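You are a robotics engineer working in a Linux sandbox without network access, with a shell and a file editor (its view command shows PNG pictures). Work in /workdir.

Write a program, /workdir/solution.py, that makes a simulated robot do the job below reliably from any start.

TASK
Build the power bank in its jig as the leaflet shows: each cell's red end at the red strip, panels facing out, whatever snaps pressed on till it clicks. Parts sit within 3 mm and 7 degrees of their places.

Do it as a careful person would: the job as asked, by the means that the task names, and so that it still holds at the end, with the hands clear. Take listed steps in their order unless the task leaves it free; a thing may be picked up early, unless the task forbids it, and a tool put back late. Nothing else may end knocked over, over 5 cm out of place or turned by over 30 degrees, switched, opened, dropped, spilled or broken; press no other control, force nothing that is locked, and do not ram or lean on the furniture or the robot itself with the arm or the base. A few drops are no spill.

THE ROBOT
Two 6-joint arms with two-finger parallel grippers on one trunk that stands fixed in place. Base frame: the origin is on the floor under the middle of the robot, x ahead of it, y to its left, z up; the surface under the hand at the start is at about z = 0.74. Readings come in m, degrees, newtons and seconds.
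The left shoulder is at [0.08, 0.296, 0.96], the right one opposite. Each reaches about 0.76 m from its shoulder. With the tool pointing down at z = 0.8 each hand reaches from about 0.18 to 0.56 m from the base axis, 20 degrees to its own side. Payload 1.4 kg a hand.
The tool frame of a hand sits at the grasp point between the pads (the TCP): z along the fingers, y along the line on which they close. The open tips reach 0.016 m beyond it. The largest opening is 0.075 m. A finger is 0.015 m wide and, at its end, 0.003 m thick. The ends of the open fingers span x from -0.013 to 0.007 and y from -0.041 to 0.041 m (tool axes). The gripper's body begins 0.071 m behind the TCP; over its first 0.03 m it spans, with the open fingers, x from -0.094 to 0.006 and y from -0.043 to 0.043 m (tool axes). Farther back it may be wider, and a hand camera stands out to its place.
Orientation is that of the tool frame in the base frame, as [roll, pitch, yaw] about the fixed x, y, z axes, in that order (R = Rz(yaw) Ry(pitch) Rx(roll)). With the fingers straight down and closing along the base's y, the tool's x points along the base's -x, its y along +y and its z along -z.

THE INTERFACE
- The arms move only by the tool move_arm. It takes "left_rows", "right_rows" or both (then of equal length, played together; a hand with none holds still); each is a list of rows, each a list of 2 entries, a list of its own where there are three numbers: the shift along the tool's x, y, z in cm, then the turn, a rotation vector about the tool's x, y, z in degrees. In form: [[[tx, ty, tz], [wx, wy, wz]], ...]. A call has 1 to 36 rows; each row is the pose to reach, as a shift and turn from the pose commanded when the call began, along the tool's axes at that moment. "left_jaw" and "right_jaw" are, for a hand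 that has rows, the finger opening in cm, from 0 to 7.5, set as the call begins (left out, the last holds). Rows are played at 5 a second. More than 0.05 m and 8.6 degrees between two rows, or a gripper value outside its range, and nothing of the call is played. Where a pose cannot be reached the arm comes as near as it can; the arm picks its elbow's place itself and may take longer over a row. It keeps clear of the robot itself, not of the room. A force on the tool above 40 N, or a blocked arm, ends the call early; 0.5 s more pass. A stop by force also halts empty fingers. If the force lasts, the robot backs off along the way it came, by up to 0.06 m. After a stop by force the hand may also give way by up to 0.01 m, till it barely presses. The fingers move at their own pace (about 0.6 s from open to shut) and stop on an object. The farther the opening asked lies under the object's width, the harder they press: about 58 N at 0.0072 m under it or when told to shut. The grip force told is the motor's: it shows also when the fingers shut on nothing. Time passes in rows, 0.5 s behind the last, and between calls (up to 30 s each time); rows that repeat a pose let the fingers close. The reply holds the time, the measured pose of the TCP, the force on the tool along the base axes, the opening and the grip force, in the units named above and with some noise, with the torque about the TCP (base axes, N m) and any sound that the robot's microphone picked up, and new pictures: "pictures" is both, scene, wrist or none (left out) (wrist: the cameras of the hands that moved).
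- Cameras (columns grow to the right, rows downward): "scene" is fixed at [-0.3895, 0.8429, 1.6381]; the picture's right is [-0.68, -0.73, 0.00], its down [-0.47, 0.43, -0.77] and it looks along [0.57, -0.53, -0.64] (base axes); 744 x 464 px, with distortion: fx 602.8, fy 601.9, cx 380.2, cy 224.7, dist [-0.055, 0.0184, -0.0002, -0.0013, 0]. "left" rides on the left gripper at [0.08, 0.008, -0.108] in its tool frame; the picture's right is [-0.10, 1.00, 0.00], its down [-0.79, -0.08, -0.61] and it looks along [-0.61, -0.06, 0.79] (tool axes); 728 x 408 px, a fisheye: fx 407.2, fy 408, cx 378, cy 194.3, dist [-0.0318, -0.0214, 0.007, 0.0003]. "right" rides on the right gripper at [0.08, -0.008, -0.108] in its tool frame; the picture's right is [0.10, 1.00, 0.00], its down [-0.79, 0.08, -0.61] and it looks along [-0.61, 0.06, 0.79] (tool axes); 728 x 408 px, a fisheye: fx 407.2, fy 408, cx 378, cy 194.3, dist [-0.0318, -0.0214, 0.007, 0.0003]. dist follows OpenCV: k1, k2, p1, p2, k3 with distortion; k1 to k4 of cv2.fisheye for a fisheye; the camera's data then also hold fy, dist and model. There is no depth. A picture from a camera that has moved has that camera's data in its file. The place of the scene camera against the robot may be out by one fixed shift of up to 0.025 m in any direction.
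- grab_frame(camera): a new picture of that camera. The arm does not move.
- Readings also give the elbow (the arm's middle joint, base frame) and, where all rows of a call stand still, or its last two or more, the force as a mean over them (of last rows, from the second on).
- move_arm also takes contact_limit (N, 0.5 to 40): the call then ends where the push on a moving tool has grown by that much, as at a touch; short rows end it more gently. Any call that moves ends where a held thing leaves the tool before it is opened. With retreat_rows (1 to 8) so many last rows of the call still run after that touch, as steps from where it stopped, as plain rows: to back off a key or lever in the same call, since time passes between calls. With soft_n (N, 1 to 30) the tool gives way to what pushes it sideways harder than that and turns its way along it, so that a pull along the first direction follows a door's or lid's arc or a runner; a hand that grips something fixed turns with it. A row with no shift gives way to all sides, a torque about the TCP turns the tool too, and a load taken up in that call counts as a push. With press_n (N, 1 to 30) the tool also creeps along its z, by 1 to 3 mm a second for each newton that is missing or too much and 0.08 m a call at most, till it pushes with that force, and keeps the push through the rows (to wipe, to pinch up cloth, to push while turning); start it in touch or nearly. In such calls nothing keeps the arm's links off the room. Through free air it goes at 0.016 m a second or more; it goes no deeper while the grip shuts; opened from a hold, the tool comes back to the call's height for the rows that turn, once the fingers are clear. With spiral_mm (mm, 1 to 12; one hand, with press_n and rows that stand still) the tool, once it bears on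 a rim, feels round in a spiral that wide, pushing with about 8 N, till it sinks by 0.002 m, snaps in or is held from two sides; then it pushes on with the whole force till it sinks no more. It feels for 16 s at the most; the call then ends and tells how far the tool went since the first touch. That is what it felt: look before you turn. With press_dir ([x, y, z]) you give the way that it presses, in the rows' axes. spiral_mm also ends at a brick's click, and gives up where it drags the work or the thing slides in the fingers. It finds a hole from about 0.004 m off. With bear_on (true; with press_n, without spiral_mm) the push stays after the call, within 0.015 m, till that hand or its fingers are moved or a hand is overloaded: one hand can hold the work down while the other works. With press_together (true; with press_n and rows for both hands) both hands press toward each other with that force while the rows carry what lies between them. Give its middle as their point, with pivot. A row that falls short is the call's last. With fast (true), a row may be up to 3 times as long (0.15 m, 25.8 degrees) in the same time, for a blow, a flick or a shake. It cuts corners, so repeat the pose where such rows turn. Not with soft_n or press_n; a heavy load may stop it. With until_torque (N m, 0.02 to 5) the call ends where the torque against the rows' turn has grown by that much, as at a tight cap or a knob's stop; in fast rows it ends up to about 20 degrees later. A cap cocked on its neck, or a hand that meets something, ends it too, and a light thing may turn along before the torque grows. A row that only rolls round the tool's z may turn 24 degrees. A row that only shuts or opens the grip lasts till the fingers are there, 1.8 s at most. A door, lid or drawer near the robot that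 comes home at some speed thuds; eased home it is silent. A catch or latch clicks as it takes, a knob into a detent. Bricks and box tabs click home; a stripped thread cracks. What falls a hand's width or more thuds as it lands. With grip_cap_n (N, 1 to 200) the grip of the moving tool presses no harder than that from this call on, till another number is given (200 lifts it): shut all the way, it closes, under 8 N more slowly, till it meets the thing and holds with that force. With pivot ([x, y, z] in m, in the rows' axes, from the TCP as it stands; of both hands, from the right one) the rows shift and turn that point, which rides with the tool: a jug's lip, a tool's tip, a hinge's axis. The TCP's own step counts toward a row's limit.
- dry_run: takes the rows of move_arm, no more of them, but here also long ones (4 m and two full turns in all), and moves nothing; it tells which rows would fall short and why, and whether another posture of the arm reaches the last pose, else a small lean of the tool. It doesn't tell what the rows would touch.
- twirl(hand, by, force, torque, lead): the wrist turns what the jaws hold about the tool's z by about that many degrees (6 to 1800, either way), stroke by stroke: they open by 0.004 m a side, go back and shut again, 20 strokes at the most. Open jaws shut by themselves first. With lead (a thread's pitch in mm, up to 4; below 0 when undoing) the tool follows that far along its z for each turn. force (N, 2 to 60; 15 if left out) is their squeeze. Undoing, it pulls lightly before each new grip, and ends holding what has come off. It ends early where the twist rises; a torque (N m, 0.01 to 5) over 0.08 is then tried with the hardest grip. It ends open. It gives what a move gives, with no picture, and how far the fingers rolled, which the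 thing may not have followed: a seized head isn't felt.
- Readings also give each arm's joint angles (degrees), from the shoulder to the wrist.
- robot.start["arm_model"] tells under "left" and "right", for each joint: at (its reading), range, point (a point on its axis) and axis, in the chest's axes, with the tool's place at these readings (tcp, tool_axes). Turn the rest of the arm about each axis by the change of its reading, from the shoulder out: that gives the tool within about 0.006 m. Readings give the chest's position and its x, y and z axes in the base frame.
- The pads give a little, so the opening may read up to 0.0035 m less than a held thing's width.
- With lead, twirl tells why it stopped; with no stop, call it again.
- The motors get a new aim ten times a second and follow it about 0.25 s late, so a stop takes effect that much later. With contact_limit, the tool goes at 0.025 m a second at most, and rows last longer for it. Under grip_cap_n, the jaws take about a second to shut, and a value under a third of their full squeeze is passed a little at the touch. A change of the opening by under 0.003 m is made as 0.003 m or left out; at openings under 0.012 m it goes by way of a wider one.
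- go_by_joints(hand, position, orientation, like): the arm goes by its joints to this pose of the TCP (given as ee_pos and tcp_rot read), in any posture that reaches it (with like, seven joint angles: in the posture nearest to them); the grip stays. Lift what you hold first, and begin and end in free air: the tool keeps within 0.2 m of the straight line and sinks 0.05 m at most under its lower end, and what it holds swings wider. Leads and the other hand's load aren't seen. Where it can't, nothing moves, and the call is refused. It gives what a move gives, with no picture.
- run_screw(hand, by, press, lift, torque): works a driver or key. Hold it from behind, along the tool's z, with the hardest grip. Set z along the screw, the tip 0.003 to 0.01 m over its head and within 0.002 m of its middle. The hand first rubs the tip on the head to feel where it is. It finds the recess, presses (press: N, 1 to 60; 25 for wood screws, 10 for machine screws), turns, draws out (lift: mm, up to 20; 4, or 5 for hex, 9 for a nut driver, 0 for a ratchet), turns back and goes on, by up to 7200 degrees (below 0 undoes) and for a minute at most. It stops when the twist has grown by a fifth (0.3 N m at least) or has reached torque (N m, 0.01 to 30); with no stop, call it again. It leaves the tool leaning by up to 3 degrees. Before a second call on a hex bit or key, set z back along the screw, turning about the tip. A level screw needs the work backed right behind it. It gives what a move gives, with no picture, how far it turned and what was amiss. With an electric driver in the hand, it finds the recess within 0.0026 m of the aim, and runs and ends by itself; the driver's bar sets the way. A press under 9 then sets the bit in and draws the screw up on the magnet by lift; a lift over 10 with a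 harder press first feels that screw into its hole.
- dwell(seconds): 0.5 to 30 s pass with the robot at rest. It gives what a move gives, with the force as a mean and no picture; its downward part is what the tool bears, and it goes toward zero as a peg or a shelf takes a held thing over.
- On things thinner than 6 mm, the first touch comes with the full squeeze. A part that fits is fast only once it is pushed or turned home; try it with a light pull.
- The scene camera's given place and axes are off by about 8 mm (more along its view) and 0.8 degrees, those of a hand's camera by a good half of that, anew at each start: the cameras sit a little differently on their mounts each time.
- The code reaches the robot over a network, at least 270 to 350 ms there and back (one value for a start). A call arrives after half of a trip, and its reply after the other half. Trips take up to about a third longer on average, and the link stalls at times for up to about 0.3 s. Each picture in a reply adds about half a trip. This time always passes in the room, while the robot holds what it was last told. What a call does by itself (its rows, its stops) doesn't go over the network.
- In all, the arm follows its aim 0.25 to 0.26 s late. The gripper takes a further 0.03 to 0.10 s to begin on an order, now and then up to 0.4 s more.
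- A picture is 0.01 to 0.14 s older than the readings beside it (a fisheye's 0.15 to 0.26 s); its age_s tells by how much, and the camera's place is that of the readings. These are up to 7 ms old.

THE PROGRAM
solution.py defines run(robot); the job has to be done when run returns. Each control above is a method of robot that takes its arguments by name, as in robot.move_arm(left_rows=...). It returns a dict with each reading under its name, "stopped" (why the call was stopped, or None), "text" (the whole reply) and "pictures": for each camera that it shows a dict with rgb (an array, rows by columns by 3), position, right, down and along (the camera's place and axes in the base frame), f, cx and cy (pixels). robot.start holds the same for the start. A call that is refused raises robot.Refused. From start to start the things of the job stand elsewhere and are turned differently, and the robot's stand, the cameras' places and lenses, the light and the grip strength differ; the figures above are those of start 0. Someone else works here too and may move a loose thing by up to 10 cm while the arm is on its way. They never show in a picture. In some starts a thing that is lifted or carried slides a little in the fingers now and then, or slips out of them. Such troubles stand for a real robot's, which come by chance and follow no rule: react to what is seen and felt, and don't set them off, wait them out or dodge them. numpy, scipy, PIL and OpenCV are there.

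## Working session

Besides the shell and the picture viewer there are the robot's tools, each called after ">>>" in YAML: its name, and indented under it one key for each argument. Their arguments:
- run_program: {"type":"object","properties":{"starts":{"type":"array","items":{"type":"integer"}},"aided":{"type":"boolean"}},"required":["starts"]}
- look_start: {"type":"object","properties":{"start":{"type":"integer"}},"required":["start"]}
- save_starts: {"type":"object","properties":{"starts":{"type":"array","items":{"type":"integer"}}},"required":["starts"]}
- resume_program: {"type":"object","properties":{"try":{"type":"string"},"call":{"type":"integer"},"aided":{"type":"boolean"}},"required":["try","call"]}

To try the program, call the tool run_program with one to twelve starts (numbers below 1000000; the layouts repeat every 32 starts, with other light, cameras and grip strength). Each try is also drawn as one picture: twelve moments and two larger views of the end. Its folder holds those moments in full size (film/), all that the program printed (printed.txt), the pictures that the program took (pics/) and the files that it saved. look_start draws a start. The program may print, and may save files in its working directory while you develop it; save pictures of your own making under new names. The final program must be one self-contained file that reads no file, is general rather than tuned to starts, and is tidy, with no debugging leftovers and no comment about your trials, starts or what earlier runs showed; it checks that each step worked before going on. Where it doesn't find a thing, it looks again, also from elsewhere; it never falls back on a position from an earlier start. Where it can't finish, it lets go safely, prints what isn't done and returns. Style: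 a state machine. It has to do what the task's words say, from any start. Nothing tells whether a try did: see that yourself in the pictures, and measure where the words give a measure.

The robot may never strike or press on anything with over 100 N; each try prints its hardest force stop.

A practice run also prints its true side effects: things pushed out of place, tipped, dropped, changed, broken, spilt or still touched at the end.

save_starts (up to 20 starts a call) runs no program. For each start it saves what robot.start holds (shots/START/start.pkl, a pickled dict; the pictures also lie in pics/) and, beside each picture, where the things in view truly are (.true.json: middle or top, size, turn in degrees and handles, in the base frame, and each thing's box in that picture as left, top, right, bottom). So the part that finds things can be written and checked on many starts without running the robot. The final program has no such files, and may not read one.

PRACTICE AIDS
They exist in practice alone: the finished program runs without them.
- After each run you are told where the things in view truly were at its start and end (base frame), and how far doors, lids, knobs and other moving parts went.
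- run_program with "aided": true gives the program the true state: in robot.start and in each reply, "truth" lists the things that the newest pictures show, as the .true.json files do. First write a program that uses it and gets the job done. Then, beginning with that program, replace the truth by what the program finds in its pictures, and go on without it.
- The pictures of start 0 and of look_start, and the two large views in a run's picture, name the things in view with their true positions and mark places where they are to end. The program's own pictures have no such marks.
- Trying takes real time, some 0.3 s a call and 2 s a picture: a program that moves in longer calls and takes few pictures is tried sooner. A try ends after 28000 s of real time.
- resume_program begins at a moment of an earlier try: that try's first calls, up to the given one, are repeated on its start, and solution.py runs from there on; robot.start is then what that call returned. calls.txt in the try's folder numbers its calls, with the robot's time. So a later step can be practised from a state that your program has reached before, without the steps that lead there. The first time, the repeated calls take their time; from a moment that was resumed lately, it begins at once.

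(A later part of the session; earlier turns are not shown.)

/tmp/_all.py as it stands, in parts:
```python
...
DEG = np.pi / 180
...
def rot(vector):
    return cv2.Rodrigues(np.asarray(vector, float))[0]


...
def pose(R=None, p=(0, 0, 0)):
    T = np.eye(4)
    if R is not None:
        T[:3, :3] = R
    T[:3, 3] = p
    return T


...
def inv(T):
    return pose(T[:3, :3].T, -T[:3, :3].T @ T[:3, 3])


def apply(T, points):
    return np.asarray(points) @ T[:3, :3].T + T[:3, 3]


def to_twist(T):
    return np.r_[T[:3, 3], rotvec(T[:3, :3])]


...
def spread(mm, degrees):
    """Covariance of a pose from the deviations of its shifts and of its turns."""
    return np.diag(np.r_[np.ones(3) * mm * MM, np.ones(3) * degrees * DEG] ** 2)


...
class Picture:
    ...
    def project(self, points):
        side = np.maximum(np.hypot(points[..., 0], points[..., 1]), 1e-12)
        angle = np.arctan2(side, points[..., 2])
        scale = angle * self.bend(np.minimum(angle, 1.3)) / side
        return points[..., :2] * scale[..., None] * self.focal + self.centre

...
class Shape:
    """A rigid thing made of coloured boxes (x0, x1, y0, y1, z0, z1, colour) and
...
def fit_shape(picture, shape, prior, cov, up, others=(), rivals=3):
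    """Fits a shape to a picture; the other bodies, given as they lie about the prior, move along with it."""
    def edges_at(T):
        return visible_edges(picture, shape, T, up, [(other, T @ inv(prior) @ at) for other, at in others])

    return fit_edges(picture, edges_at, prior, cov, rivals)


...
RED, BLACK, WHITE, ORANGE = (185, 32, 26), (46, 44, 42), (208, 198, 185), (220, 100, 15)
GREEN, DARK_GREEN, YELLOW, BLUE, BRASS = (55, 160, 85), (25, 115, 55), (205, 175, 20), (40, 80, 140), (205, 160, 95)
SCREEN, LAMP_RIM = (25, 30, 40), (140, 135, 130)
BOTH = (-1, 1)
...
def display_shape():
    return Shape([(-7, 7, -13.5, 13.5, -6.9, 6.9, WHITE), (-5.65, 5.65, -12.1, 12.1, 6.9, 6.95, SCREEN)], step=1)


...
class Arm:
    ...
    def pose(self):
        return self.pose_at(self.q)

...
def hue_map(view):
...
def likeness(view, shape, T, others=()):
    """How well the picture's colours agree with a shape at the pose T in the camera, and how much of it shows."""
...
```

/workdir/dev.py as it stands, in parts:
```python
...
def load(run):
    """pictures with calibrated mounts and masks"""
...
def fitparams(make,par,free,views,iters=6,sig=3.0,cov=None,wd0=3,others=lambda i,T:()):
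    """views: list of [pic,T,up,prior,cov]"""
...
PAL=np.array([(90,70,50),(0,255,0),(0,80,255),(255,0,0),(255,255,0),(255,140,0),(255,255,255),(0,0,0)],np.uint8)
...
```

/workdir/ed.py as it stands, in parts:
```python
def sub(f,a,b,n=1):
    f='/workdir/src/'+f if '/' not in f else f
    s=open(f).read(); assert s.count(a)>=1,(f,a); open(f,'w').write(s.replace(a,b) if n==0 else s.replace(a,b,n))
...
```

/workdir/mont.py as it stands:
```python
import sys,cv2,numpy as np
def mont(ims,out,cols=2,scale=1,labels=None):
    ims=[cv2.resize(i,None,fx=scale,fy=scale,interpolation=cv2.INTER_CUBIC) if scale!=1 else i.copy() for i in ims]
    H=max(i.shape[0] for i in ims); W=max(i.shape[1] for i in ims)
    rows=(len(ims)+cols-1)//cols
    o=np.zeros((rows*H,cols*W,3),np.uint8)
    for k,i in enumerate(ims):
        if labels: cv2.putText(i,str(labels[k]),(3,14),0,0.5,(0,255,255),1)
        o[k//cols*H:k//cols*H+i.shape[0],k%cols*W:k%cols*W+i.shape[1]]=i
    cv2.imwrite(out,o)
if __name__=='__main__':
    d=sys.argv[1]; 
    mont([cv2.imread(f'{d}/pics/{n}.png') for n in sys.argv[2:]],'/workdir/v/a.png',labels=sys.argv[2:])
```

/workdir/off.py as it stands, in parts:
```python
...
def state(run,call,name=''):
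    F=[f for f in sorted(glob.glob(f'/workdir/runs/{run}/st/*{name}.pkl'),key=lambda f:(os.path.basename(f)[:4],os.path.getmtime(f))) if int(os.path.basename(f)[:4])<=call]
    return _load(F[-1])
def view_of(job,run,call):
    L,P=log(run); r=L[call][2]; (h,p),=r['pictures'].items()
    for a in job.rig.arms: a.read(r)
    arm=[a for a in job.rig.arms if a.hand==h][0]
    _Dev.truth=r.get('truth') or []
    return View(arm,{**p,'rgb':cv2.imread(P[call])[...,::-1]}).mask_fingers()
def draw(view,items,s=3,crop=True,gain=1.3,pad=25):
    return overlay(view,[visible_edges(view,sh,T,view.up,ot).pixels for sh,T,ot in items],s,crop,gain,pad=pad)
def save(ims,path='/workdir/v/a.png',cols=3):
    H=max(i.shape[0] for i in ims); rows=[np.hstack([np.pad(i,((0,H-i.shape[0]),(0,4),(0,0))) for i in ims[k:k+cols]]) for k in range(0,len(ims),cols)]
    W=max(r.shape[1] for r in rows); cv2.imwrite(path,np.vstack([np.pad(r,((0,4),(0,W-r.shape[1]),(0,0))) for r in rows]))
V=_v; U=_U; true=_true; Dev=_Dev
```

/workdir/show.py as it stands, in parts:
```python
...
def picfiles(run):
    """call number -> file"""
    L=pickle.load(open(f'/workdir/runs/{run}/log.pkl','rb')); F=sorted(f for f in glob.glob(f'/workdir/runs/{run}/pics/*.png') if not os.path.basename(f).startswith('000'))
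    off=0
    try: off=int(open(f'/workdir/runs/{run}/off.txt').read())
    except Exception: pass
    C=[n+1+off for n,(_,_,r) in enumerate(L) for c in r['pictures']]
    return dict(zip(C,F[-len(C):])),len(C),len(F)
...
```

```bash
cd /workdir; ls runs | tail -12; grep -v "fit \|settle" runs/017*3/trace.txt 2>/dev/null | cut -c1-150 | head -90; cat shots/0/pics/*scene*.true.json 2>/dev/null | python3 -c "
import sys,json
d=json.load(sys.stdin)
d=d if isinstance(d,list) else d.get('things',d)
for t in d: print({k:v for k,v in t.items() if k!='box'})" | cut -c1-260 | head -30
```

```text
011_start18
012_start18
013_start18
014_start18
015_start18
016_start1
016_start18
016_start3
017_start1
017_start17
017_start18
017_start3
[14] overview 419.1 -10.1 740.0 trays 2 missing [] 37s
[14] CHOOSE circuit board right cost 1.1 final roll 0 pitch 0 at 9 0 14 open 47.4 t=36 0s
[15]   reexamine 0.52 0.76 d -1.1 0.2 1.0 0.6 -0.4 0.1 
[15]   reexamine 0.52 0.76 d -1.1 0.2 1.1 0.7 -0.5 0.1 
[15] inspect circuit board right cost 1.1 final roll 0 pitch 0 at 9 0 14 open 47.4 true 436 -344 761 y-96 t0 (est 435.2 -344.4 760.9) 1s
[20]   grip 0.0 -> 32.5 F 53.4
[22]   measure True -1.5 -0.3 21.1 0.3 true 422 -90 781 y-90 t1 (est 419.9 -88.8 779.0)
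[25]   measure True -0.1 0.3 10.5 -0.2 true 422 -92 770 y-90 t0 (est 420.5 -90.2 768.7)
[26]   hop -0.2 0.5 3.0 -0.1 p=0.30 mean -0.4 -0.1 -0.4 0.0 F [-1.7, -0.3, 3.6]
[27]   hop -0.5 0.8 3.0 -0.2 p=0.15 mean -0.6 -0.2 -0.8 0.0 F [-0.7, -1.8, 3.9]
[28]   hop -0.8 -1.3 3.5 -0.1 p=0.00 mean -0.6 -0.2 -1.1 0.0 F [4.5, 2.5, 4.4]
[29]   hop 0.0 -0.6 3.1 -0.2 p=0.00 mean -0.8 -0.1 -1.1 0.0 F [-1.3, -1.1, 3.8]
[30]   hop -1.4 0.7 -1.3 -0.2 p=0.99 mean -1.4 0.3 -1.1 0.0 F [-1.0, -1.1, 2.9]
[33]   press False -0.6 -0.3 -2.2 -0.1
[34]   after press true 422 -91 758 y-90 t0 (est 420.5 -90.2 768.7)
[34] ** insert -> bring setbacks 0.5 true 422 -91 758 y-90 t0 (est 420.5 -90.2 768.7)
[35]   measure True -1.1 -0.1 19.0 0.2 true 422 -92 780 y-90 t0 (est 419.9 -90.2 777.2)
[37]   measure True 1.2 0.2 10.6 -0.2 true 422 -94 771 y-90 t1 (est 419.7 -91.7 768.7)
[38]   hop -2.3 -0.1 -2.5 0.0 p=0.99 mean -1.7 0.1 -1.2 0.0 F [0.3, 0.2, 1.6]
[41]   press False -1.3 -0.2 -3.9 0.1
[42]   after press true 422 -91 758 y-90 t0 (est 419.7 -91.7 768.7)
[42] ** insert -> bring setbacks 1.0 true 422 -91 758 y-90 t0 (est 419.7 -91.7 768.7)
[43]   measure True -1.7 -0.2 23.4 0.3 true 421 -91 784 y-90 t1 (est 419.4 -89.9 781.4)
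[45]   measure True 1.8 0.5 11.3 -0.5 true 422 -94 771 y-90 t1 (est 419.4 -92.2 769.6)
[46]   hop -3.1 0.8 -0.2 0.0 p=0.88 mean -1.8 0.2 -1.1 -0.1 F [-3.6, -3.0, 3.2]
[49]   press False -2.9 0.3 -1.7 0.3
[50]   after press true 422 -90 758 y-90 t0 (est 419.4 -92.2 769.6)
[50]   ACCEPT without click
[52]   grip 44.3 -> 44.4 F 0.0
[54]   peek true 420 -90 758 y-90 t0 (est 418.9 -90.4 758.3)
[54] DONE 7 left
[54] CHOOSE display right cost 2.6 final roll -2 pitch -42 at -10 0 11 open 41.0 t=166 0s
[56]   reexamine 0.40 0.86 d 0.0 0.0 0.0 0.0 0.0 0.0 
[56]   reexamine 0.40 0.86 d 0.0 0.0 0.0 0.0 0.0 0.0 
[57]   reexamine 0.42 0.76 d 0.0 0.0 0.0 0.0 0.0 0.0 
[57]   reexamine 0.42 0.76 d 0.0 0.0 0.0 0.0 0.0 0.0 
[57] ** inspect -> search setbacks 1 
[58] ** search -> choose setbacks 1 
[58] CHOOSE display right cost 0.7 final roll -1 pitch 14 at 3 -0 15 open 41.0 t=187 0s
[59]   reexamine 0.52 0.82 d 1.4 0.5 1.5 -0.8 1.4 0.3 
[59]   reexamine 0.52 0.82 d 1.5 0.5 1.6 -1.1 1.6 0.5 
[59] inspect display right cost 0.7 final roll 0 pitch 16 at 3 -0 15 open 41.0 true 301 -354 747 y71 t0 (est 300.2 -354.5 747.8) 0s
[68]   grip 0.0 -> 26.0 F 53.8
[70]   measure True -16.0 -0.3 30.1 0.1 true 421 -79 781 y90 t1 (est 419.1 -65.9 791.4)
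[74]   measure True -3.0 2.0 28.9 -0.2 true 423 -92 770 y90 t6 (est 421.8 -80.5 789.6)
[75]   hop -5.0 2.1 25.8 0.2 p=0.00 mean 0.0 -0.0 0.0 0.0 F [-0.8, 1.1, 14.3]
[76]   hop -4.7 2.2 26.0 0.2 p=0.00 mean 0.0 -0.0 0.0 0.0 F [-0.9, 1.9, 14.5]
[77]   hop -4.3 2.1 26.1 0.4 p=0.00 mean 0.0 -0.0 0.0 0.0 F [-1.7, 2.2, 14.9]
[78]   hop -4.0 2.3 26.4 0.5 p=0.00 mean 0.0 -0.0 0.0 0.0 F [0.8, 4.2, 16.1]
[79]   hop -3.5 2.5 26.8 0.7 p=0.00 mean 0.0 -0.0 0.0 0.0 F [-1.6, 3.2, 15.1]
[79] ** insert -> bring setbacks 1.5 true 424 -91 770 y90 t12 (est 421.8 -80.5 789.6)
[80]   measure True -6.5 0.1 35.4 -0.2 true 421 -96 771 y90 t15 (est 419.7 -75.8 796.6)
[84]   measure True -5.1 -0.4 30.3 0.2 true 422 -95 771 y90 t24 (est 420.3 -78.8 790.3)
[85]   hop -5.6 -0.3 29.9 0.4 p=0.00 mean 0.0 -0.0 0.0 0.0 F [-3.6, 2.0, 14.2]
[86]   hop -5.4 0.2 29.9 0.6 p=0.00 mean 0.0 -0.0 0.0 0.0 F [-2.5, 3.4, 15.5]
[87]   hop -4.9 0.7 30.0 0.9 p=0.00 mean 0.0 -0.0 0.0 0.0 F [-1.9, 4.3, 15.2]
[88]   hop -4.6 0.9 30.2 1.0 p=0.00 mean 0.0 -0.0 0.0 0.0 F [-3.0, 6.1, 15.2]
[89]   hop -3.9 1.0 30.3 1.0 p=0.00 mean 0.0 -0.0 0.0 0.0 F [-4.5, 3.3, 15.4]
[89] ** insert -> bring setbacks 2.0 true 423 -95 771 y91 t22 (est 420.3 -78.8 790.3)
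[90]   measure True 2.8 1.0 30.8 -0.5 true 423 -102 772 y90 t26 (est 421.3 -83.9 791.9)
[94]   measure True -3.5 0.7 33.4 -0.1 true 423 -102 772 y91 t27 (est 420.6 -77.1 793.6)
[95]   hop -3.2 1.2 31.9 0.6 p=0.00 mean 0.0 -0.0 0.0 0.0 F [-1.4, 2.6, 14.9]
[96]   hop -2.8 1.1 32.0 0.6 p=0.00 mean 0.0 -0.0 0.0 0.0 F [-0.7, 0.7, 14.9]
[97]   hop -2.6 1.0 31.8 0.6 p=0.00 mean 0.0 -0.0 0.0 0.0 F [-3.3, 0.5, 13.4]
[98]   hop -2.5 1.1 31.7 0.6 p=0.00 mean 0.0 -0.0 0.0 0.0 F [-1.6, 0.9, 13.9]
[99]   hop -2.1 1.2 32.0 0.7 p=0.00 mean 0.0 -0.0 0.0 0.0 F [-0.7, 2.5, 15.2]
[99] ** insert -> bring setbacks 2.5 true 424 -102 773 y91 t29 (est 420.6 -77.1 793.6)
[100]   measure True -9.6 -0.2 46.5 0.3 true 424 -105 773 y91 t28 (est 421.0 -73.3 806.8)
[104]   measure True -18.2 -0.8 43.7 1.6 true 424 -104 773 y91 t37 (est 421.2 -66.1 803.3)
[105]   hop -17.1 -0.5 43.0 1.7 p=0.00 mean 0.0 -0.0 0.0 0.0 F [-5.8, 5.8, 19.1]
[106]   hop 14.5 2.1 23.6 0.5 p=0.00 mean 0.0 -0.0 0.0 0.0 F [-2.6, 1.5, 10.2]
[107]   hop 13.0 2.4 22.8 0.5 p=0.00 mean 0.0 -0.0 0.0 0.0 F [-4.8, -2.3, 11.2]
[108]   hop 10.3 1.3 22.5 0.8 p=0.00 mean 0.0 -0.0 0.0 0.0 F [-3.1, -1.7, 11.1]
[109]   hop 7.6 0.3 22.9 1.0 p=0.00 mean 0.0 -0.0 0.0 0.0 F [-2.5, -3.1, 12.3]
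[109] ** insert -> bring setbacks 3.0 true 427 -137 757 y91 t44 (est 421.2 -66.1 803.3)
[110]   measure False 2.9 0.9 29.1 0.3 true 426 -129 759 y90 t40 (est 422.9 -86.8 788.7)
[111]   measure True 3.4 -71.8 34.3 -0.3 true 351 -125 766 y90 t39 (est 348.2 -82.9 797.0)
[116]   measure False -0.4 1.4 31.1 0.5 true 424 -120 765 y91 t40 (est 421.3 -79.3 793.7)
[117]   hop 1.4 0.6 29.7 1.0 p=0.00 mean 0.0 -0.0 0.0 0.0 F [-2.3, 0.3, 12.8]
[118]   hop 1.6 0.5 29.3 1.2 p=0.00 mean 0.0 -0.0 0.0 0.0 F [-1.6, 1.2, 12.4]
[119]   hop 2.2 0.5 28.5 1.3 p=0.00 mean 0.0 -0.0 0.0 0.0 F [-2.7, -1.4, 12.4]
[120]   hop 2.6 0.0 27.8 1.4 p=0.00 mean 0.0 -0.0 0.0 0.0 F [-4.1, -0.7, 11.5]
[121]   hop 2.5 0.3 27.4 1.4 p=0.00 mean 0.0 -0.0 0.0 0.0 F [-1.6, -0.9, 11.7]
[121] ** insert -> put_aside setbacks 4.5 true 424 -125 764 y92 t42 (est 421.3 -79.3 793.7)
[121] ** put_aside -> bring setbacks 4.5 true 424 -125 764 y92 t42 (est 421.3 -79.3 793.7)
[122]   measure True -3.6 -0.1 35.4 0.7 true 423 -120 767 y91 t39 (est 420.2 -79.2 796.6)
[126]   measure True -2.1 0.2 35.0 0.8 true 424 -122 767 y91 t40 (est 421.1 -80.4 795.2)
[127]   hop -0.7 0.2 34.0 1.2 p=0.00 mean 0.0 -0.0 0.0 0.0 F [-5.2, 0.4, 16.2]
[128]   hop 1.3 0.8 33.9 1.3 p=0.00 mean 0.0 -0.0 0.0 0.0 F [-4.1, 0.9, 15.3]
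[129]   hop 1.3 1.0 33.9 1.3 p=0.00 mean 0.0 -0.0 0.0 0.0 F [-3.6, 1.9, 14.6]
{'name': 'black contact strip', 'centre': [0.54, 0.417, 0.757], 'size': [0.14, 0.004, 0.018], 'yaw': -80.0, 'tilt': 0, 'foot_top_z': [0.748, 0.766]}
{'name': 'red contact strip', 'centre': [0.585, 0.425, 0.757], 'size': [0.14, 0.004, 0.018], 'yaw': -80.0, 'tilt': 0, 'foot_top_z': [0.748, 0.766]}
{'name': 'white lamp panel', 'centre': [0.316, -0.075, 0.76], 'size': [0.004, 0.06, 0.025], 'yaw': -101.0, 'tilt': 0, 'foot_top_z': [0.748, 0.773]}
{'name': 'orange port panel', 'centre': [0.307, -0.124, 0.76], 'size': [0.004, 0.06, 0.025], 'yaw': -101.0, 'tilt': 0, 'foot_top_z': [0.748, 0.773]}
{'name': 'green circuit board', 'centre': [0.294, -0.188, 0.761], 'size': [0.034, 0.048, 0.01], 'yaw': -101.0, 'tilt': 0, 'foot_top_z': [0.756, 0.766]}
{'name': 'green cell', 'centre': [0.26, 0.55, 0.749], 'size': [0.018, 0.065, 0.018], 'yaw': 141.0, 'tilt': 0, 'foot_top_z': [0.74, 0.758]}
{'name': 'green cell', 'centre': [0.475, 0.566, 0.754], 'size': [0.018, 0.065, 0.018], 'yaw': 21.0, 'tilt': 15, 'foot_top_z': [0.738, 0.77]}
{'name': 'green cell', 'centre': [0.459, 0.456, 0.759], 'size': [0.018, 0.065, 0.018], 'yaw': -91.0, 'tilt': 108, 'foot_top_z': [0.746, 0.772]}
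{'name': 'green cell', 'centre': [0.471, 0.381, 0.758], 'size': [0.018, 0.065, 0.018], 'yaw': -80.0, 'tilt': 0, 'foot_top_z': [0.749, 0.767]}
{'name': 'green cell', 'centre': [0.493, 0.335, 0.759], 'size': [0.018, 0.065, 0.018], 'yaw': -76.0, 'tilt': 27, 'foot_top_z': [0.745, 0.772]}
{'name': 'green cell', 'centre': [0.274, 0.142, 0.749], 'size': [0.018, 0.065, 0.018], 'yaw': -65.0, 'tilt': 0, 'foot_top_z': [0.74, 0.758]}
{'name': 'charge display', 'centre': [0.576, -0.205, 0.747], 'size': [0.014, 0.027, 0.014], 'yaw': 156.0, 'tilt': 0, 'foot_top_z': [0.74, 0.754]}
{'name': 'yellow cell bar', 'centre': [0.367, -0.207, 0.758], 'size': [0.16, 0.012, 0.005], 'yaw': -101.0, 'tilt': 0, 'foot_top_z': [0.756, 0.761]}
{'name': 'yellow cell bar', 'centre': [0.414, -0.217, 0.758], 'size': [0.16, 0.012, 0.005], 'yaw': -101.0, 'tilt': 0, 'foot_top_z': [0.756, 0.761]}
{'name': 'power bank lid', 'centre': [0.547, 0.034, 0.762], 'size': [0.216, 0.08, 0.044], 'yaw': -99.0, 'tilt': 0, 'foot_top_z': [0.74, 0.783]}
{'name': 'red lamp button', 'centre': [0.371, -0.338, 0.753], 'size': [0.015, 0.015, 0.011], 'yaw': 13.0, 'tilt': 0, 'foot_top_z': [0.748, 0.759]}
```

View /workdir/start0/pics/000_scene.png

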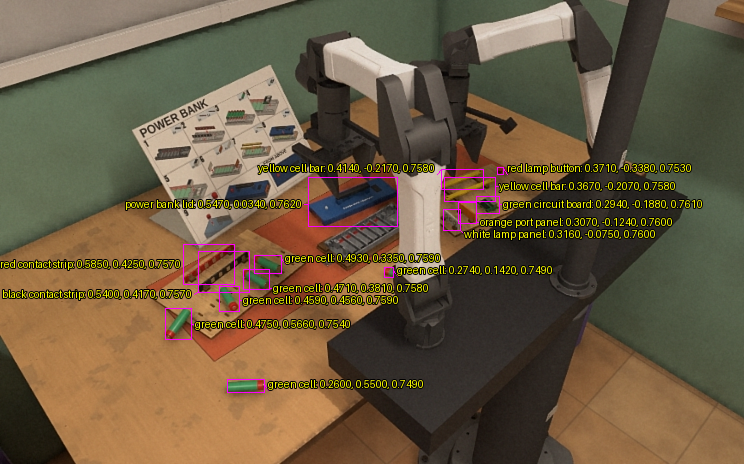

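```bash
cd /workdir; for s in 18 1 17; do echo == $s; grep -v "fit \|settle" runs/017_start$s/trace.txt | grep -A8 "inspect display" | grep -v reexam | cut -c1-150 | head -14; done; python3 show.py crop=250,470,180,370 s=1.7 cols=4 017_start3:54,59,70,74
```

```text
== 18
[111] inspect display right cost 2.3 final roll 0 pitch 39 at -8 0 13 open 41.0 true 593 -309 747 y149 t0 (est 589.4 -308.6 747.4) 0s
[117]   grip 0.0 -> 26.0 F 52.5
[119]   measure True 3.2 1.4 21.3 -0.6 true 424 -83 782 y-91 t2 (est 421.7 -82.8 782.9)
[123]   measure True -1.5 0.4 13.5 -0.2 true 423 -80 768 y-90 t1 (est 420.7 -78.3 775.0)
[124]   hop -4.3 1.8 8.5 -0.3 p=0.00 mean 1.9 0.3 2.7 -0.1 F [-1.3, -2.4, 8.4]
[125]   hop -3.9 -0.0 8.2 -0.1 p=0.00 mean 3.2 0.6 4.8 -0.1 F [-1.2, -1.8, 8.5]
[126]   hop 1.4 -1.0 8.5 0.0 p=0.00 mean 3.2 0.8 4.9 -0.1 F [-2.5, -1.1, 7.4]
[127]   hop 3.1 -1.3 8.3 0.5 p=0.00 mean 3.2 0.9 5.0 -0.1 F [-1.8, -1.2, 8.0]
[128]   hop 4.4 -1.5 8.2 0.8 p=0.00 mean 3.2 0.9 5.0 -0.1 F [-4.9, -1.9, 9.4]
== 1
[94] inspect display right cost 0.7 final roll -1 pitch 13 at 3 -0 15 open 41.0 true 344 -237 755 y-66 t0 (est 342.9 -236.7 755.6) 1s
[98]   grip 0.0 -> 25.9 F 58.3
[100]   measure True -6.7 -1.0 28.0 0.2 true 471 20 783 y-90 t3 (est 468.8 26.3 789.0)
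[103]   measure True -0.9 0.7 9.3 -0.1 true 472 13 765 y-90 t1 (est 470.3 21.4 770.4)
[104]   hop -1.4 0.6 8.5 -0.0 p=0.00 mean 2.5 0.1 4.1 -0.1 F [-0.2, 0.2, 4.4]
[105]   hop 0.2 1.1 8.5 -0.1 p=0.00 mean 3.2 0.1 5.2 -0.1 F [2.5, 3.0, 6.7]
[106]   hop 1.5 1.5 8.3 0.0 p=0.00 mean 3.3 0.1 5.1 -0.1 F [5.9, 3.6, 7.6]
[107]   hop 1.8 1.1 8.3 0.0 p=0.01 mean 3.5 0.0 5.1 -0.1 F [3.8, 1.6, 6.1]
[108]   hop 2.3 1.6 8.2 0.1 p=0.00 mean 3.5 0.1 5.1 -0.1 F [3.6, 3.6, 6.7]
== 17
[133] inspect display right cost 3.2 final roll 2 pitch -34 at 11 -0 10 open 41.0 true 337 -338 747 y-177 t0 (est 336.7 -339.9 748.1) 0s
[139]   grip 0.0 -> 25.8 F 59.8
[141]   measure True 2.9 6.8 22.4 -0.5 true 478 -86 781 y-91 t87 (est 475.3 -82.4 784.2)
[144]   measure True 1.6 -0.1 5.1 -0.3 true 471 -83 765 y-95 t84 (est 469.0 -80.5 766.8)
[145]   hop 0.2 3.3 5.1 -0.6 p=0.00 mean 1.0 0.1 1.4 -0.0 F [0.0, -0.1, 5.6]
[146]   hop 0.6 0.2 4.8 -0.8 p=0.01 mean 1.2 0.1 1.5 -0.0 F [-1.4, -0.7, 6.8]
[147]   hop 1.7 0.9 4.4 -0.8 p=0.02 mean 1.0 0.1 1.4 -0.0 F [-2.7, 0.6, 7.0]
[148]   hop 1.8 0.6 4.3 -0.9 p=0.01 mean 0.9 0.1 1.3 -0.0 F [-2.0, -0.9, 7.0]
[149]   hop 0.4 1.0 4.4 -0.9 p=0.00 mean 0.9 0.0 1.3 -0.0 F [-2.9, -0.6, 7.1]
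```

View /workdir/v/a.png

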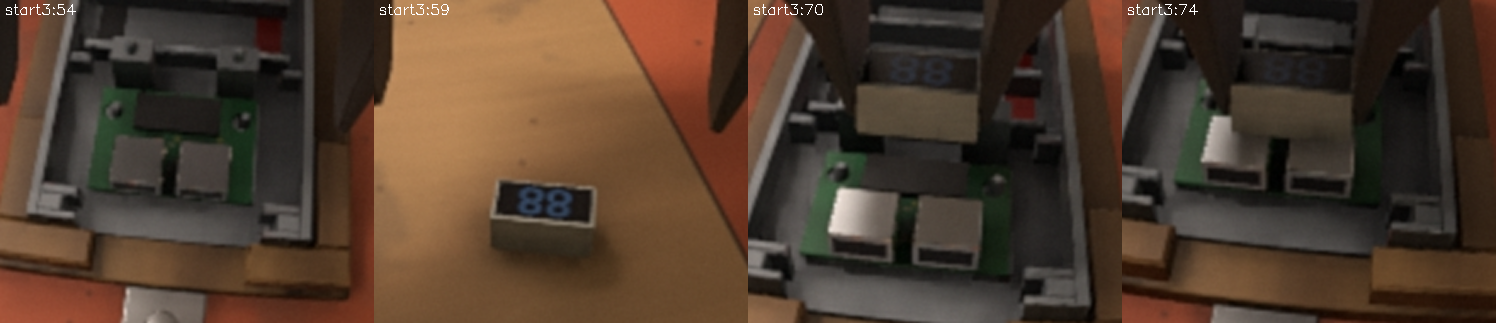

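```bash
cd /workdir; python3 - <<'E'
from off import *
from show import picfiles
ims=[]
for run,c,box in [('017_start3',59,(300,400,270,345)),('017_start3',70,(300,400,195,270)),('017_start1',100,(300,400,195,270)),('017_start18',119,(300,400,195,270)),('017_start18',111,(300,400,250,325)),('017_start17',133,(300,400,250,325)),('017_start17',141,(300,400,200,275)),('017_start1',103,(300,400,195,270))]:
    P=picfiles(run)[0]; im=cv2.imread(P[c])[::-1,::-1][box[2]:box[3],box[0]:box[1]]
    ims.append(cv2.resize((im*1.6).clip(0,255).astype(np.uint8),None,fx=3.7,fy=3.7,interpolation=cv2.INTER_CUBIC))
save(ims,cols=4)
E
```

```text
(no output)
```

View /workdir/v/a.png

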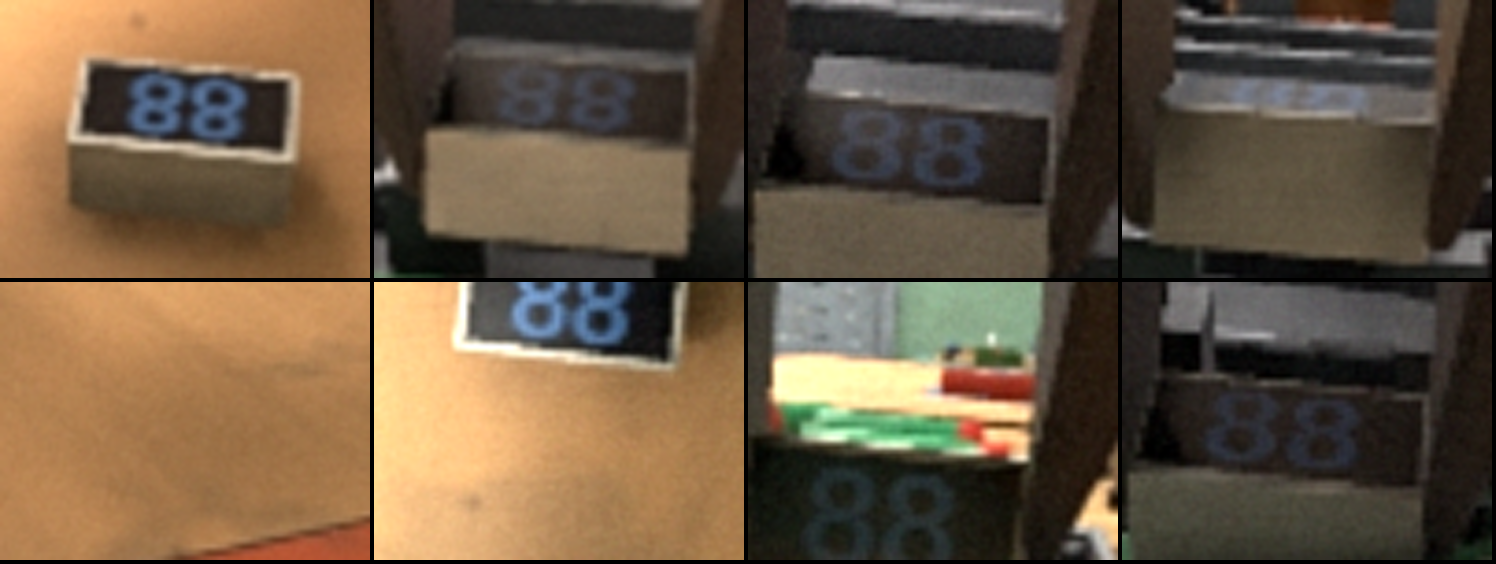

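```bash
cd /workdir; cat ed.py; python3 - <<'E'
from ed import *
sub('d_models','SCREEN, LAMP_RIM = (25, 30, 40), (140, 135, 130)','SCREEN, DIGIT, LAMP_RIM = (35, 35, 42), (70, 110, 180), (140, 135, 130)')
sub('d_models','''    return Shape([(-7, 7, -13.5, 13.5, -6.9, 6.9, WHITE), (-5.65, 5.65, -12.1, 12.1, 6.9, 6.95, SCREEN)], step=1)''',
'''    eights = [(2, (2.3 * e, 3.8 * s, z), radius, 0.02, colour) for s in BOTH for e in BOTH
              for z, radius, colour in ((6.97, 3.1, DIGIT), (7.01, 1.3, SCREEN))]
    return Shape([(-7, 7, -13.5, 13.5, -6.9, 6.9, WHITE), (-5.9, 5.9, -12.4, 12.4, 6.9, 6.95, SCREEN)], eights, step=1)''')
E
grep -n "def \|^[A-Z]* *=" dev.py; cat tfind.py
```

```text
def sub(f,a,b,n=1):
    f='/workdir/src/'+f if '/' not in f else f
    s=open(f).read(); assert s.count(a)>=1,(f,a); open(f,'w').write(s.replace(a,b) if n==0 else s.replace(a,b,n))
def cut(f,a,b,new):
    f='/workdir/src/'+f if '/' not in f else f
    s=open(f).read(); i=s.index(a); j=s.index(b,i) if b else len(s); open(f,'w').write(s[:i]+new+s[j:])
7:def camT(p): 
9:def meas(r,h): return pose(Rotation.from_euler('xyz',r[h+'_tcp_rot'],degrees=True).as_matrix(),r[h+'_ee_pos'])
10:def pics(run):
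18:def overlay(pic,edge_sets,s=2,crop=None,gain=1.0,flip=True,pad=25):
36:def load(run):
47:def getpic(p):
49:def fitparams(make,par,free,views,iters=6,sig=3.0,cov=None,wd0=3,others=lambda i,T:()):
76:def ovviews(run):
93:OV=[f'009_start{s}' for s in (1,2,6,9,13,16,17,20,24,30)]+['007_start0','007_start25']
95:PAL=np.array([(90,70,50),(0,255,0),(0,80,255),(255,0,0),(255,255,0),(255,140,0),(255,255,255),(0,0,0)],np.uint8)
96:def huepic(v):
from off import *
import dev
def one(run):
    j=state(run,0,'overview') if glob.glob(f'runs/{run}/st/0000_overview.pkl') else None
    arms,Vs,tr=dev.ovviews(run)
    for v in Vs: v.__class__=View
    for a in arms.values(): a.__class__=Arm
    S=Scene(list(arms.values())); K=kinds_in_order(); t0=time.time()
    S.find_housing(Vs); S.find_leaflet(Vs); S.take_stock(Vs,K); out=[]
    for p in S.parts:
        d=min([(norm(p.place-x['centre']),x['yaw']) for x in tr if x['name']==_TN[p.kind.name]] or [(9,0)])
        flip='F' if p.kind.name in('lid','port panel','circuit board','lamp panel') and abs(wrap(heading(p.pose)-d[1]*DEG))>.5 else ''
        out.append(f"{p.kind.name[:4]}{d[0]*1e3:.0f}{flip}")
    print(run,f'{time.time()-t0:.0f}s',' '.join(out),'MISSING',[k.name for k in K.values() if S.missing(k)],flush=True)
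from off import _TN
if __name__=='__main__':
    for r in sys.argv[1:]: one(dev.OV[int(r)])Traceback (most recent call last):
  File "<stdin>", line 2, in <module>
  File "/workdir/ed.py", line 3, in sub
    s=open(f).read(); assert s.count(a)>=1,(f,a); open(f,'w').write(s.replace(a,b) if n==0 else s.replace(a,b,n))
      ~~~~^^^
FileNotFoundError: [Errno 2] No such file or directory: '/workdir/src/d_models'
```

```bash
cd /workdir; sed -i "s#f='/workdir/src/'+f if '/' not in f else f#f='/workdir/src/'+f.replace('.py','')+'.py' if '/' not in f else f#" ed.py; python3 - <<'E'
from ed import *
sub('d_models','SCREEN, LAMP_RIM = (25, 30, 40), (140, 135, 130)','SCREEN, DIGIT, LAMP_RIM = (35, 35, 42), (70, 110, 180), (140, 135, 130)')
sub('d_models','''    return Shape([(-7, 7, -13.5, 13.5, -6.9, 6.9, WHITE), (-5.65, 5.65, -12.1, 12.1, 6.9, 6.95, SCREEN)], step=1)''',
'''    eights = [(2, (2.3 * e, 3.8 * s, z), radius, 0.02, colour) for s in BOTH for e in BOTH
              for z, radius, colour in ((6.97, 3.1, DIGIT), (7.01, 1.3, SCREEN))]
    return Shape([(-7, 7, -13.5, 13.5, -6.9, 6.9, WHITE), (-5.9, 5.9, -12.4, 12.4, 6.9, 6.95, SCREEN)], eights, step=1)''')
E
sed -n 49,75p dev.py
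cat > t.py <<'E'
from off import *
ims=[];views=[]
for run,c in [('017_start3',59),('017_start3',56),('017_start3',57),('017_start1',94),('017_start18',111),('017_start17',133),('017_start17',132),('017_start18',110)]:
    j=state(run,c+1,'take') if c in(59,94,111,133) else state(run,c-1)
    try: v=view_of(j,run,c)
    except Exception as e: print(e); continue
    t=[t for t in Dev.truth if 'display' in t['name']]
    if not t: continue
    t=t[0]; sh=j.kinds['display'].shape
    T=inv(v.camera)@pose(rot(Z*t['yaw']*DEG),t['centre'])
    f=fit_shape(v,sh,T,spread(3,3),v.up); print(run,c,round(f.score,2),f.count,V(to_twist(inv(T)@f.T)*U),likeness(v,sh,f.T))
    ims.append(draw(v,[(sh,f.T,())],5,pad=8)); views.append((v,f.T))
save(ims,cols=4)
E
python3 t.py
```

```text
def fitparams(make,par,free,views,iters=6,sig=3.0,cov=None,wd0=3,others=lambda i,T:()):
    """views: list of [pic,T,up,prior,cov]"""
    from scipy.spatial import cKDTree
    par=dict(par); p0=dict(par)
    for it in range(iters):
        S=make(par); Sd=[make({**par,k:par[k]+1e-4}) for k in free]; n=len(free); N=n+6*len(views)
        H=np.zeros((N,N)); b=np.zeros(N); sc=[]
        for i,v in enumerate(views):
            pic,T,up,pr,cv=v; I=np.linalg.inv(cv); sl=slice(n+6*i,n+6*i+6); H[sl,sl]+=I; b[sl]+=I@to_twist(inv(T)@pr)
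            e=visible_edges(pic,S,T,up,others(i,T),limit=3000)
            if len(e.points)<8: continue
            eye=inv(T)[:3,3]; A=S.edges(eye)[0]; idx=cKDTree(A).query(e.points)[1]
            Jp=np.zeros((len(idx),n))
            for k,s in enumerate(Sd):
                B=s.edges(eye)[0]
                if len(B)==len(A): Jp[:,k]=((B-A)[idx]*e.jacobian[:,:3]).sum(1)/1e-4
            wd=max(0.8,wd0*0.7**it); o,m=e.search(pic,int(3*wd+2))
            lk=m*np.exp(-.5*(o/wd)**2); sh=lk/(lk.sum(1,keepdims=True)+.08)
            J=np.hstack([Jp,e.jacobian]); ix=np.r_[np.arange(n),np.arange(sl.start,sl.stop)]
            H[np.ix_(ix,ix)]+=(J.T*sh.sum(1))@J; b[ix]+=J.T@(sh*o).sum(1); sc.append((m*np.exp(-.5*(o/.9)**2)).max(1).mean())
        for k,f in enumerate(free): H[k,k]+=1/sig**2; b[k]+=(p0[f]-par[f])/sig**2
        x=np.linalg.solve(H,b)
        for k,f in enumerate(free): par[f]+=x[k]
        for i,v in enumerate(views): v[1]=v[1]@from_twist(x[n+6*i:n+6*i+6])
    sd=np.sqrt(np.diag(np.linalg.inv(H)))
    print('score',round(np.mean(sc),3),round(np.min(sc),3),' '.join(f'{f}={par[f]:.2f}'+(f'(±{sd[k]:.1f})' if sd[k]>0.15 else '') for k,f in enumerate(free)))
    return par
017_start3 59 0.5 295 -0.2 0.6 0.0 0.2 0.4 -0.2 (np.float64(0.6695095948827292), np.float64(0.7675941080196399))
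017_start3 56 0.65 266 -2.1 -2.8 0.8 0.7 0.9 -0.8 (np.float64(0.6045883940620783), np.float64(0.8080697928026173))
017_start3 57 0.47 238 0.2 -0.7 -0.2 0.8 -0.2 -0.6 (np.float64(0.6287425149700598), np.float64(0.8199672667757774))
017_start1 94 0.55 291 -0.5 0.2 -1.1 0.1 -0.9 0.1 (np.float64(0.6206896551724138), np.float64(0.8336755646817249))
017_start18 111 0.58 233 2.3 1.4 -0.2 0.2 -1.7 0.3 (np.float64(0.6034985422740525), np.float64(0.704312114989733))
017_start17 133 0.68 244 1.1 2.1 0.3 -0.1 -0.6 0.2 (np.float64(0.5404699738903395), np.float64(0.7502448579823702))
not enough values to unpack (expected 1, got 0)
017_start18 110 0.56 235 0.1 -0.6 -2.2 0.0 -1.7 0.4 (np.float64(0.5238095238095238), np.float64(0.786096256684492))
```

View /workdir/v/a.png

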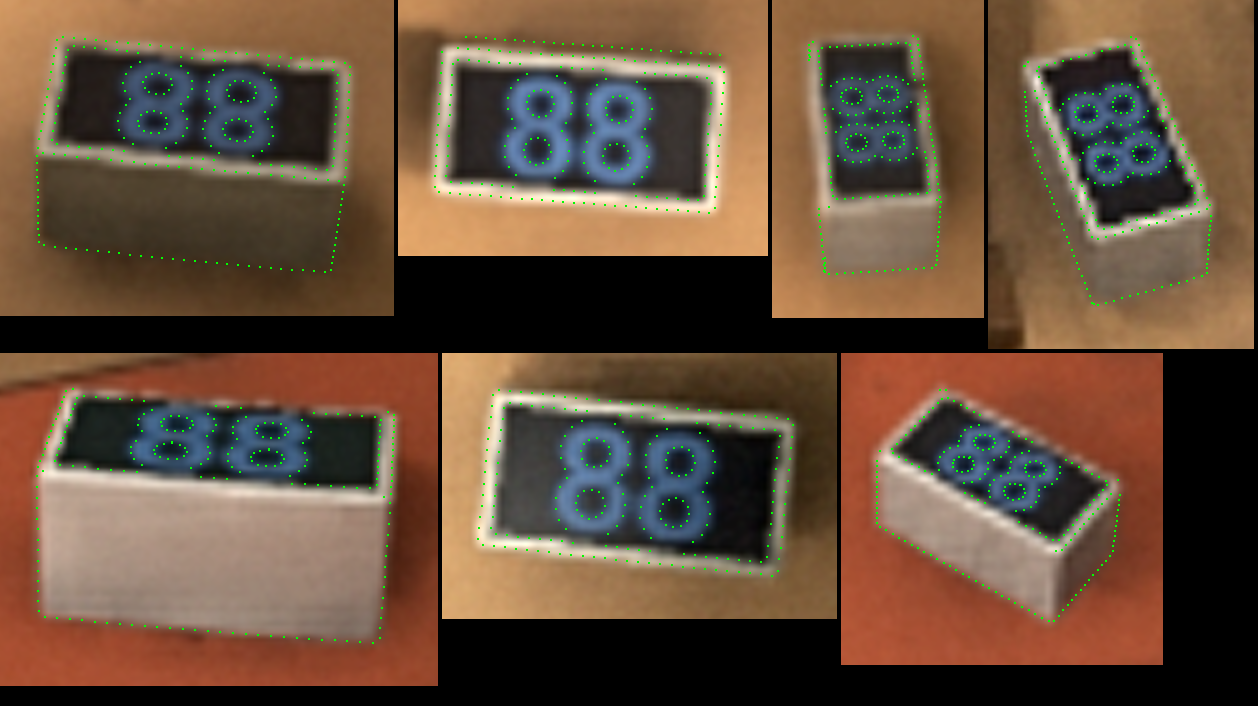

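```bash
cd /workdir; cat >> t.py <<'E'
import dev
for n in ('visible_edges','to_twist','inv','from_twist'): setattr(dev,n,globals()[n])
def make(p):
    eights=[(2,(p['ex']*e,p['ey']*s,p['h']+z),r,0.02,c) for s in BOTH for e in BOTH for z,r,c in ((.07,p['r'],DIGIT),(.11,p['ri'],SCREEN))]
    return Shape([(-p['a'],p['a'],-p['b'],p['b'],-p['h'],p['h'],WHITE),(-p['sa'],p['sa'],-p['sb'],p['sb'],p['h'],p['h']+.05,SCREEN)],eights,step=1)
P=dict(ex=2.3,ey=3.8,h=6.9,r=3.1,ri=1.3,a=7,b=13.5,sa=5.9,sb=12.4)
vs=[[v,T,v.up,T,spread(3,3)] for v,T in views]
P=dev.fitparams(make,P,['ex','ey','h','r','ri','a','sa','sb'],vs)
ims=[]
for v,T,*_ in vs:
    px=v.project(apply(T,make(P).corners)); lo=px.min(0).astype(int)-8; hi=px.max(0).astype(int)+8
    ims.append(cv2.resize(dev.PAL[hue_map(v)][lo[1]:hi[1],lo[0]:hi[0]][::-1,::-1,::-1],None,fx=3,fy=3,interpolation=0))
save(ims,cols=7)
E
python3 t.py | tail -1
```

```text
score 0.605 0.496 ex=1.95 ey=3.67 h=6.89 r=2.88 ri=1.08 a=7.12 sa=5.67 sb=12.14
```

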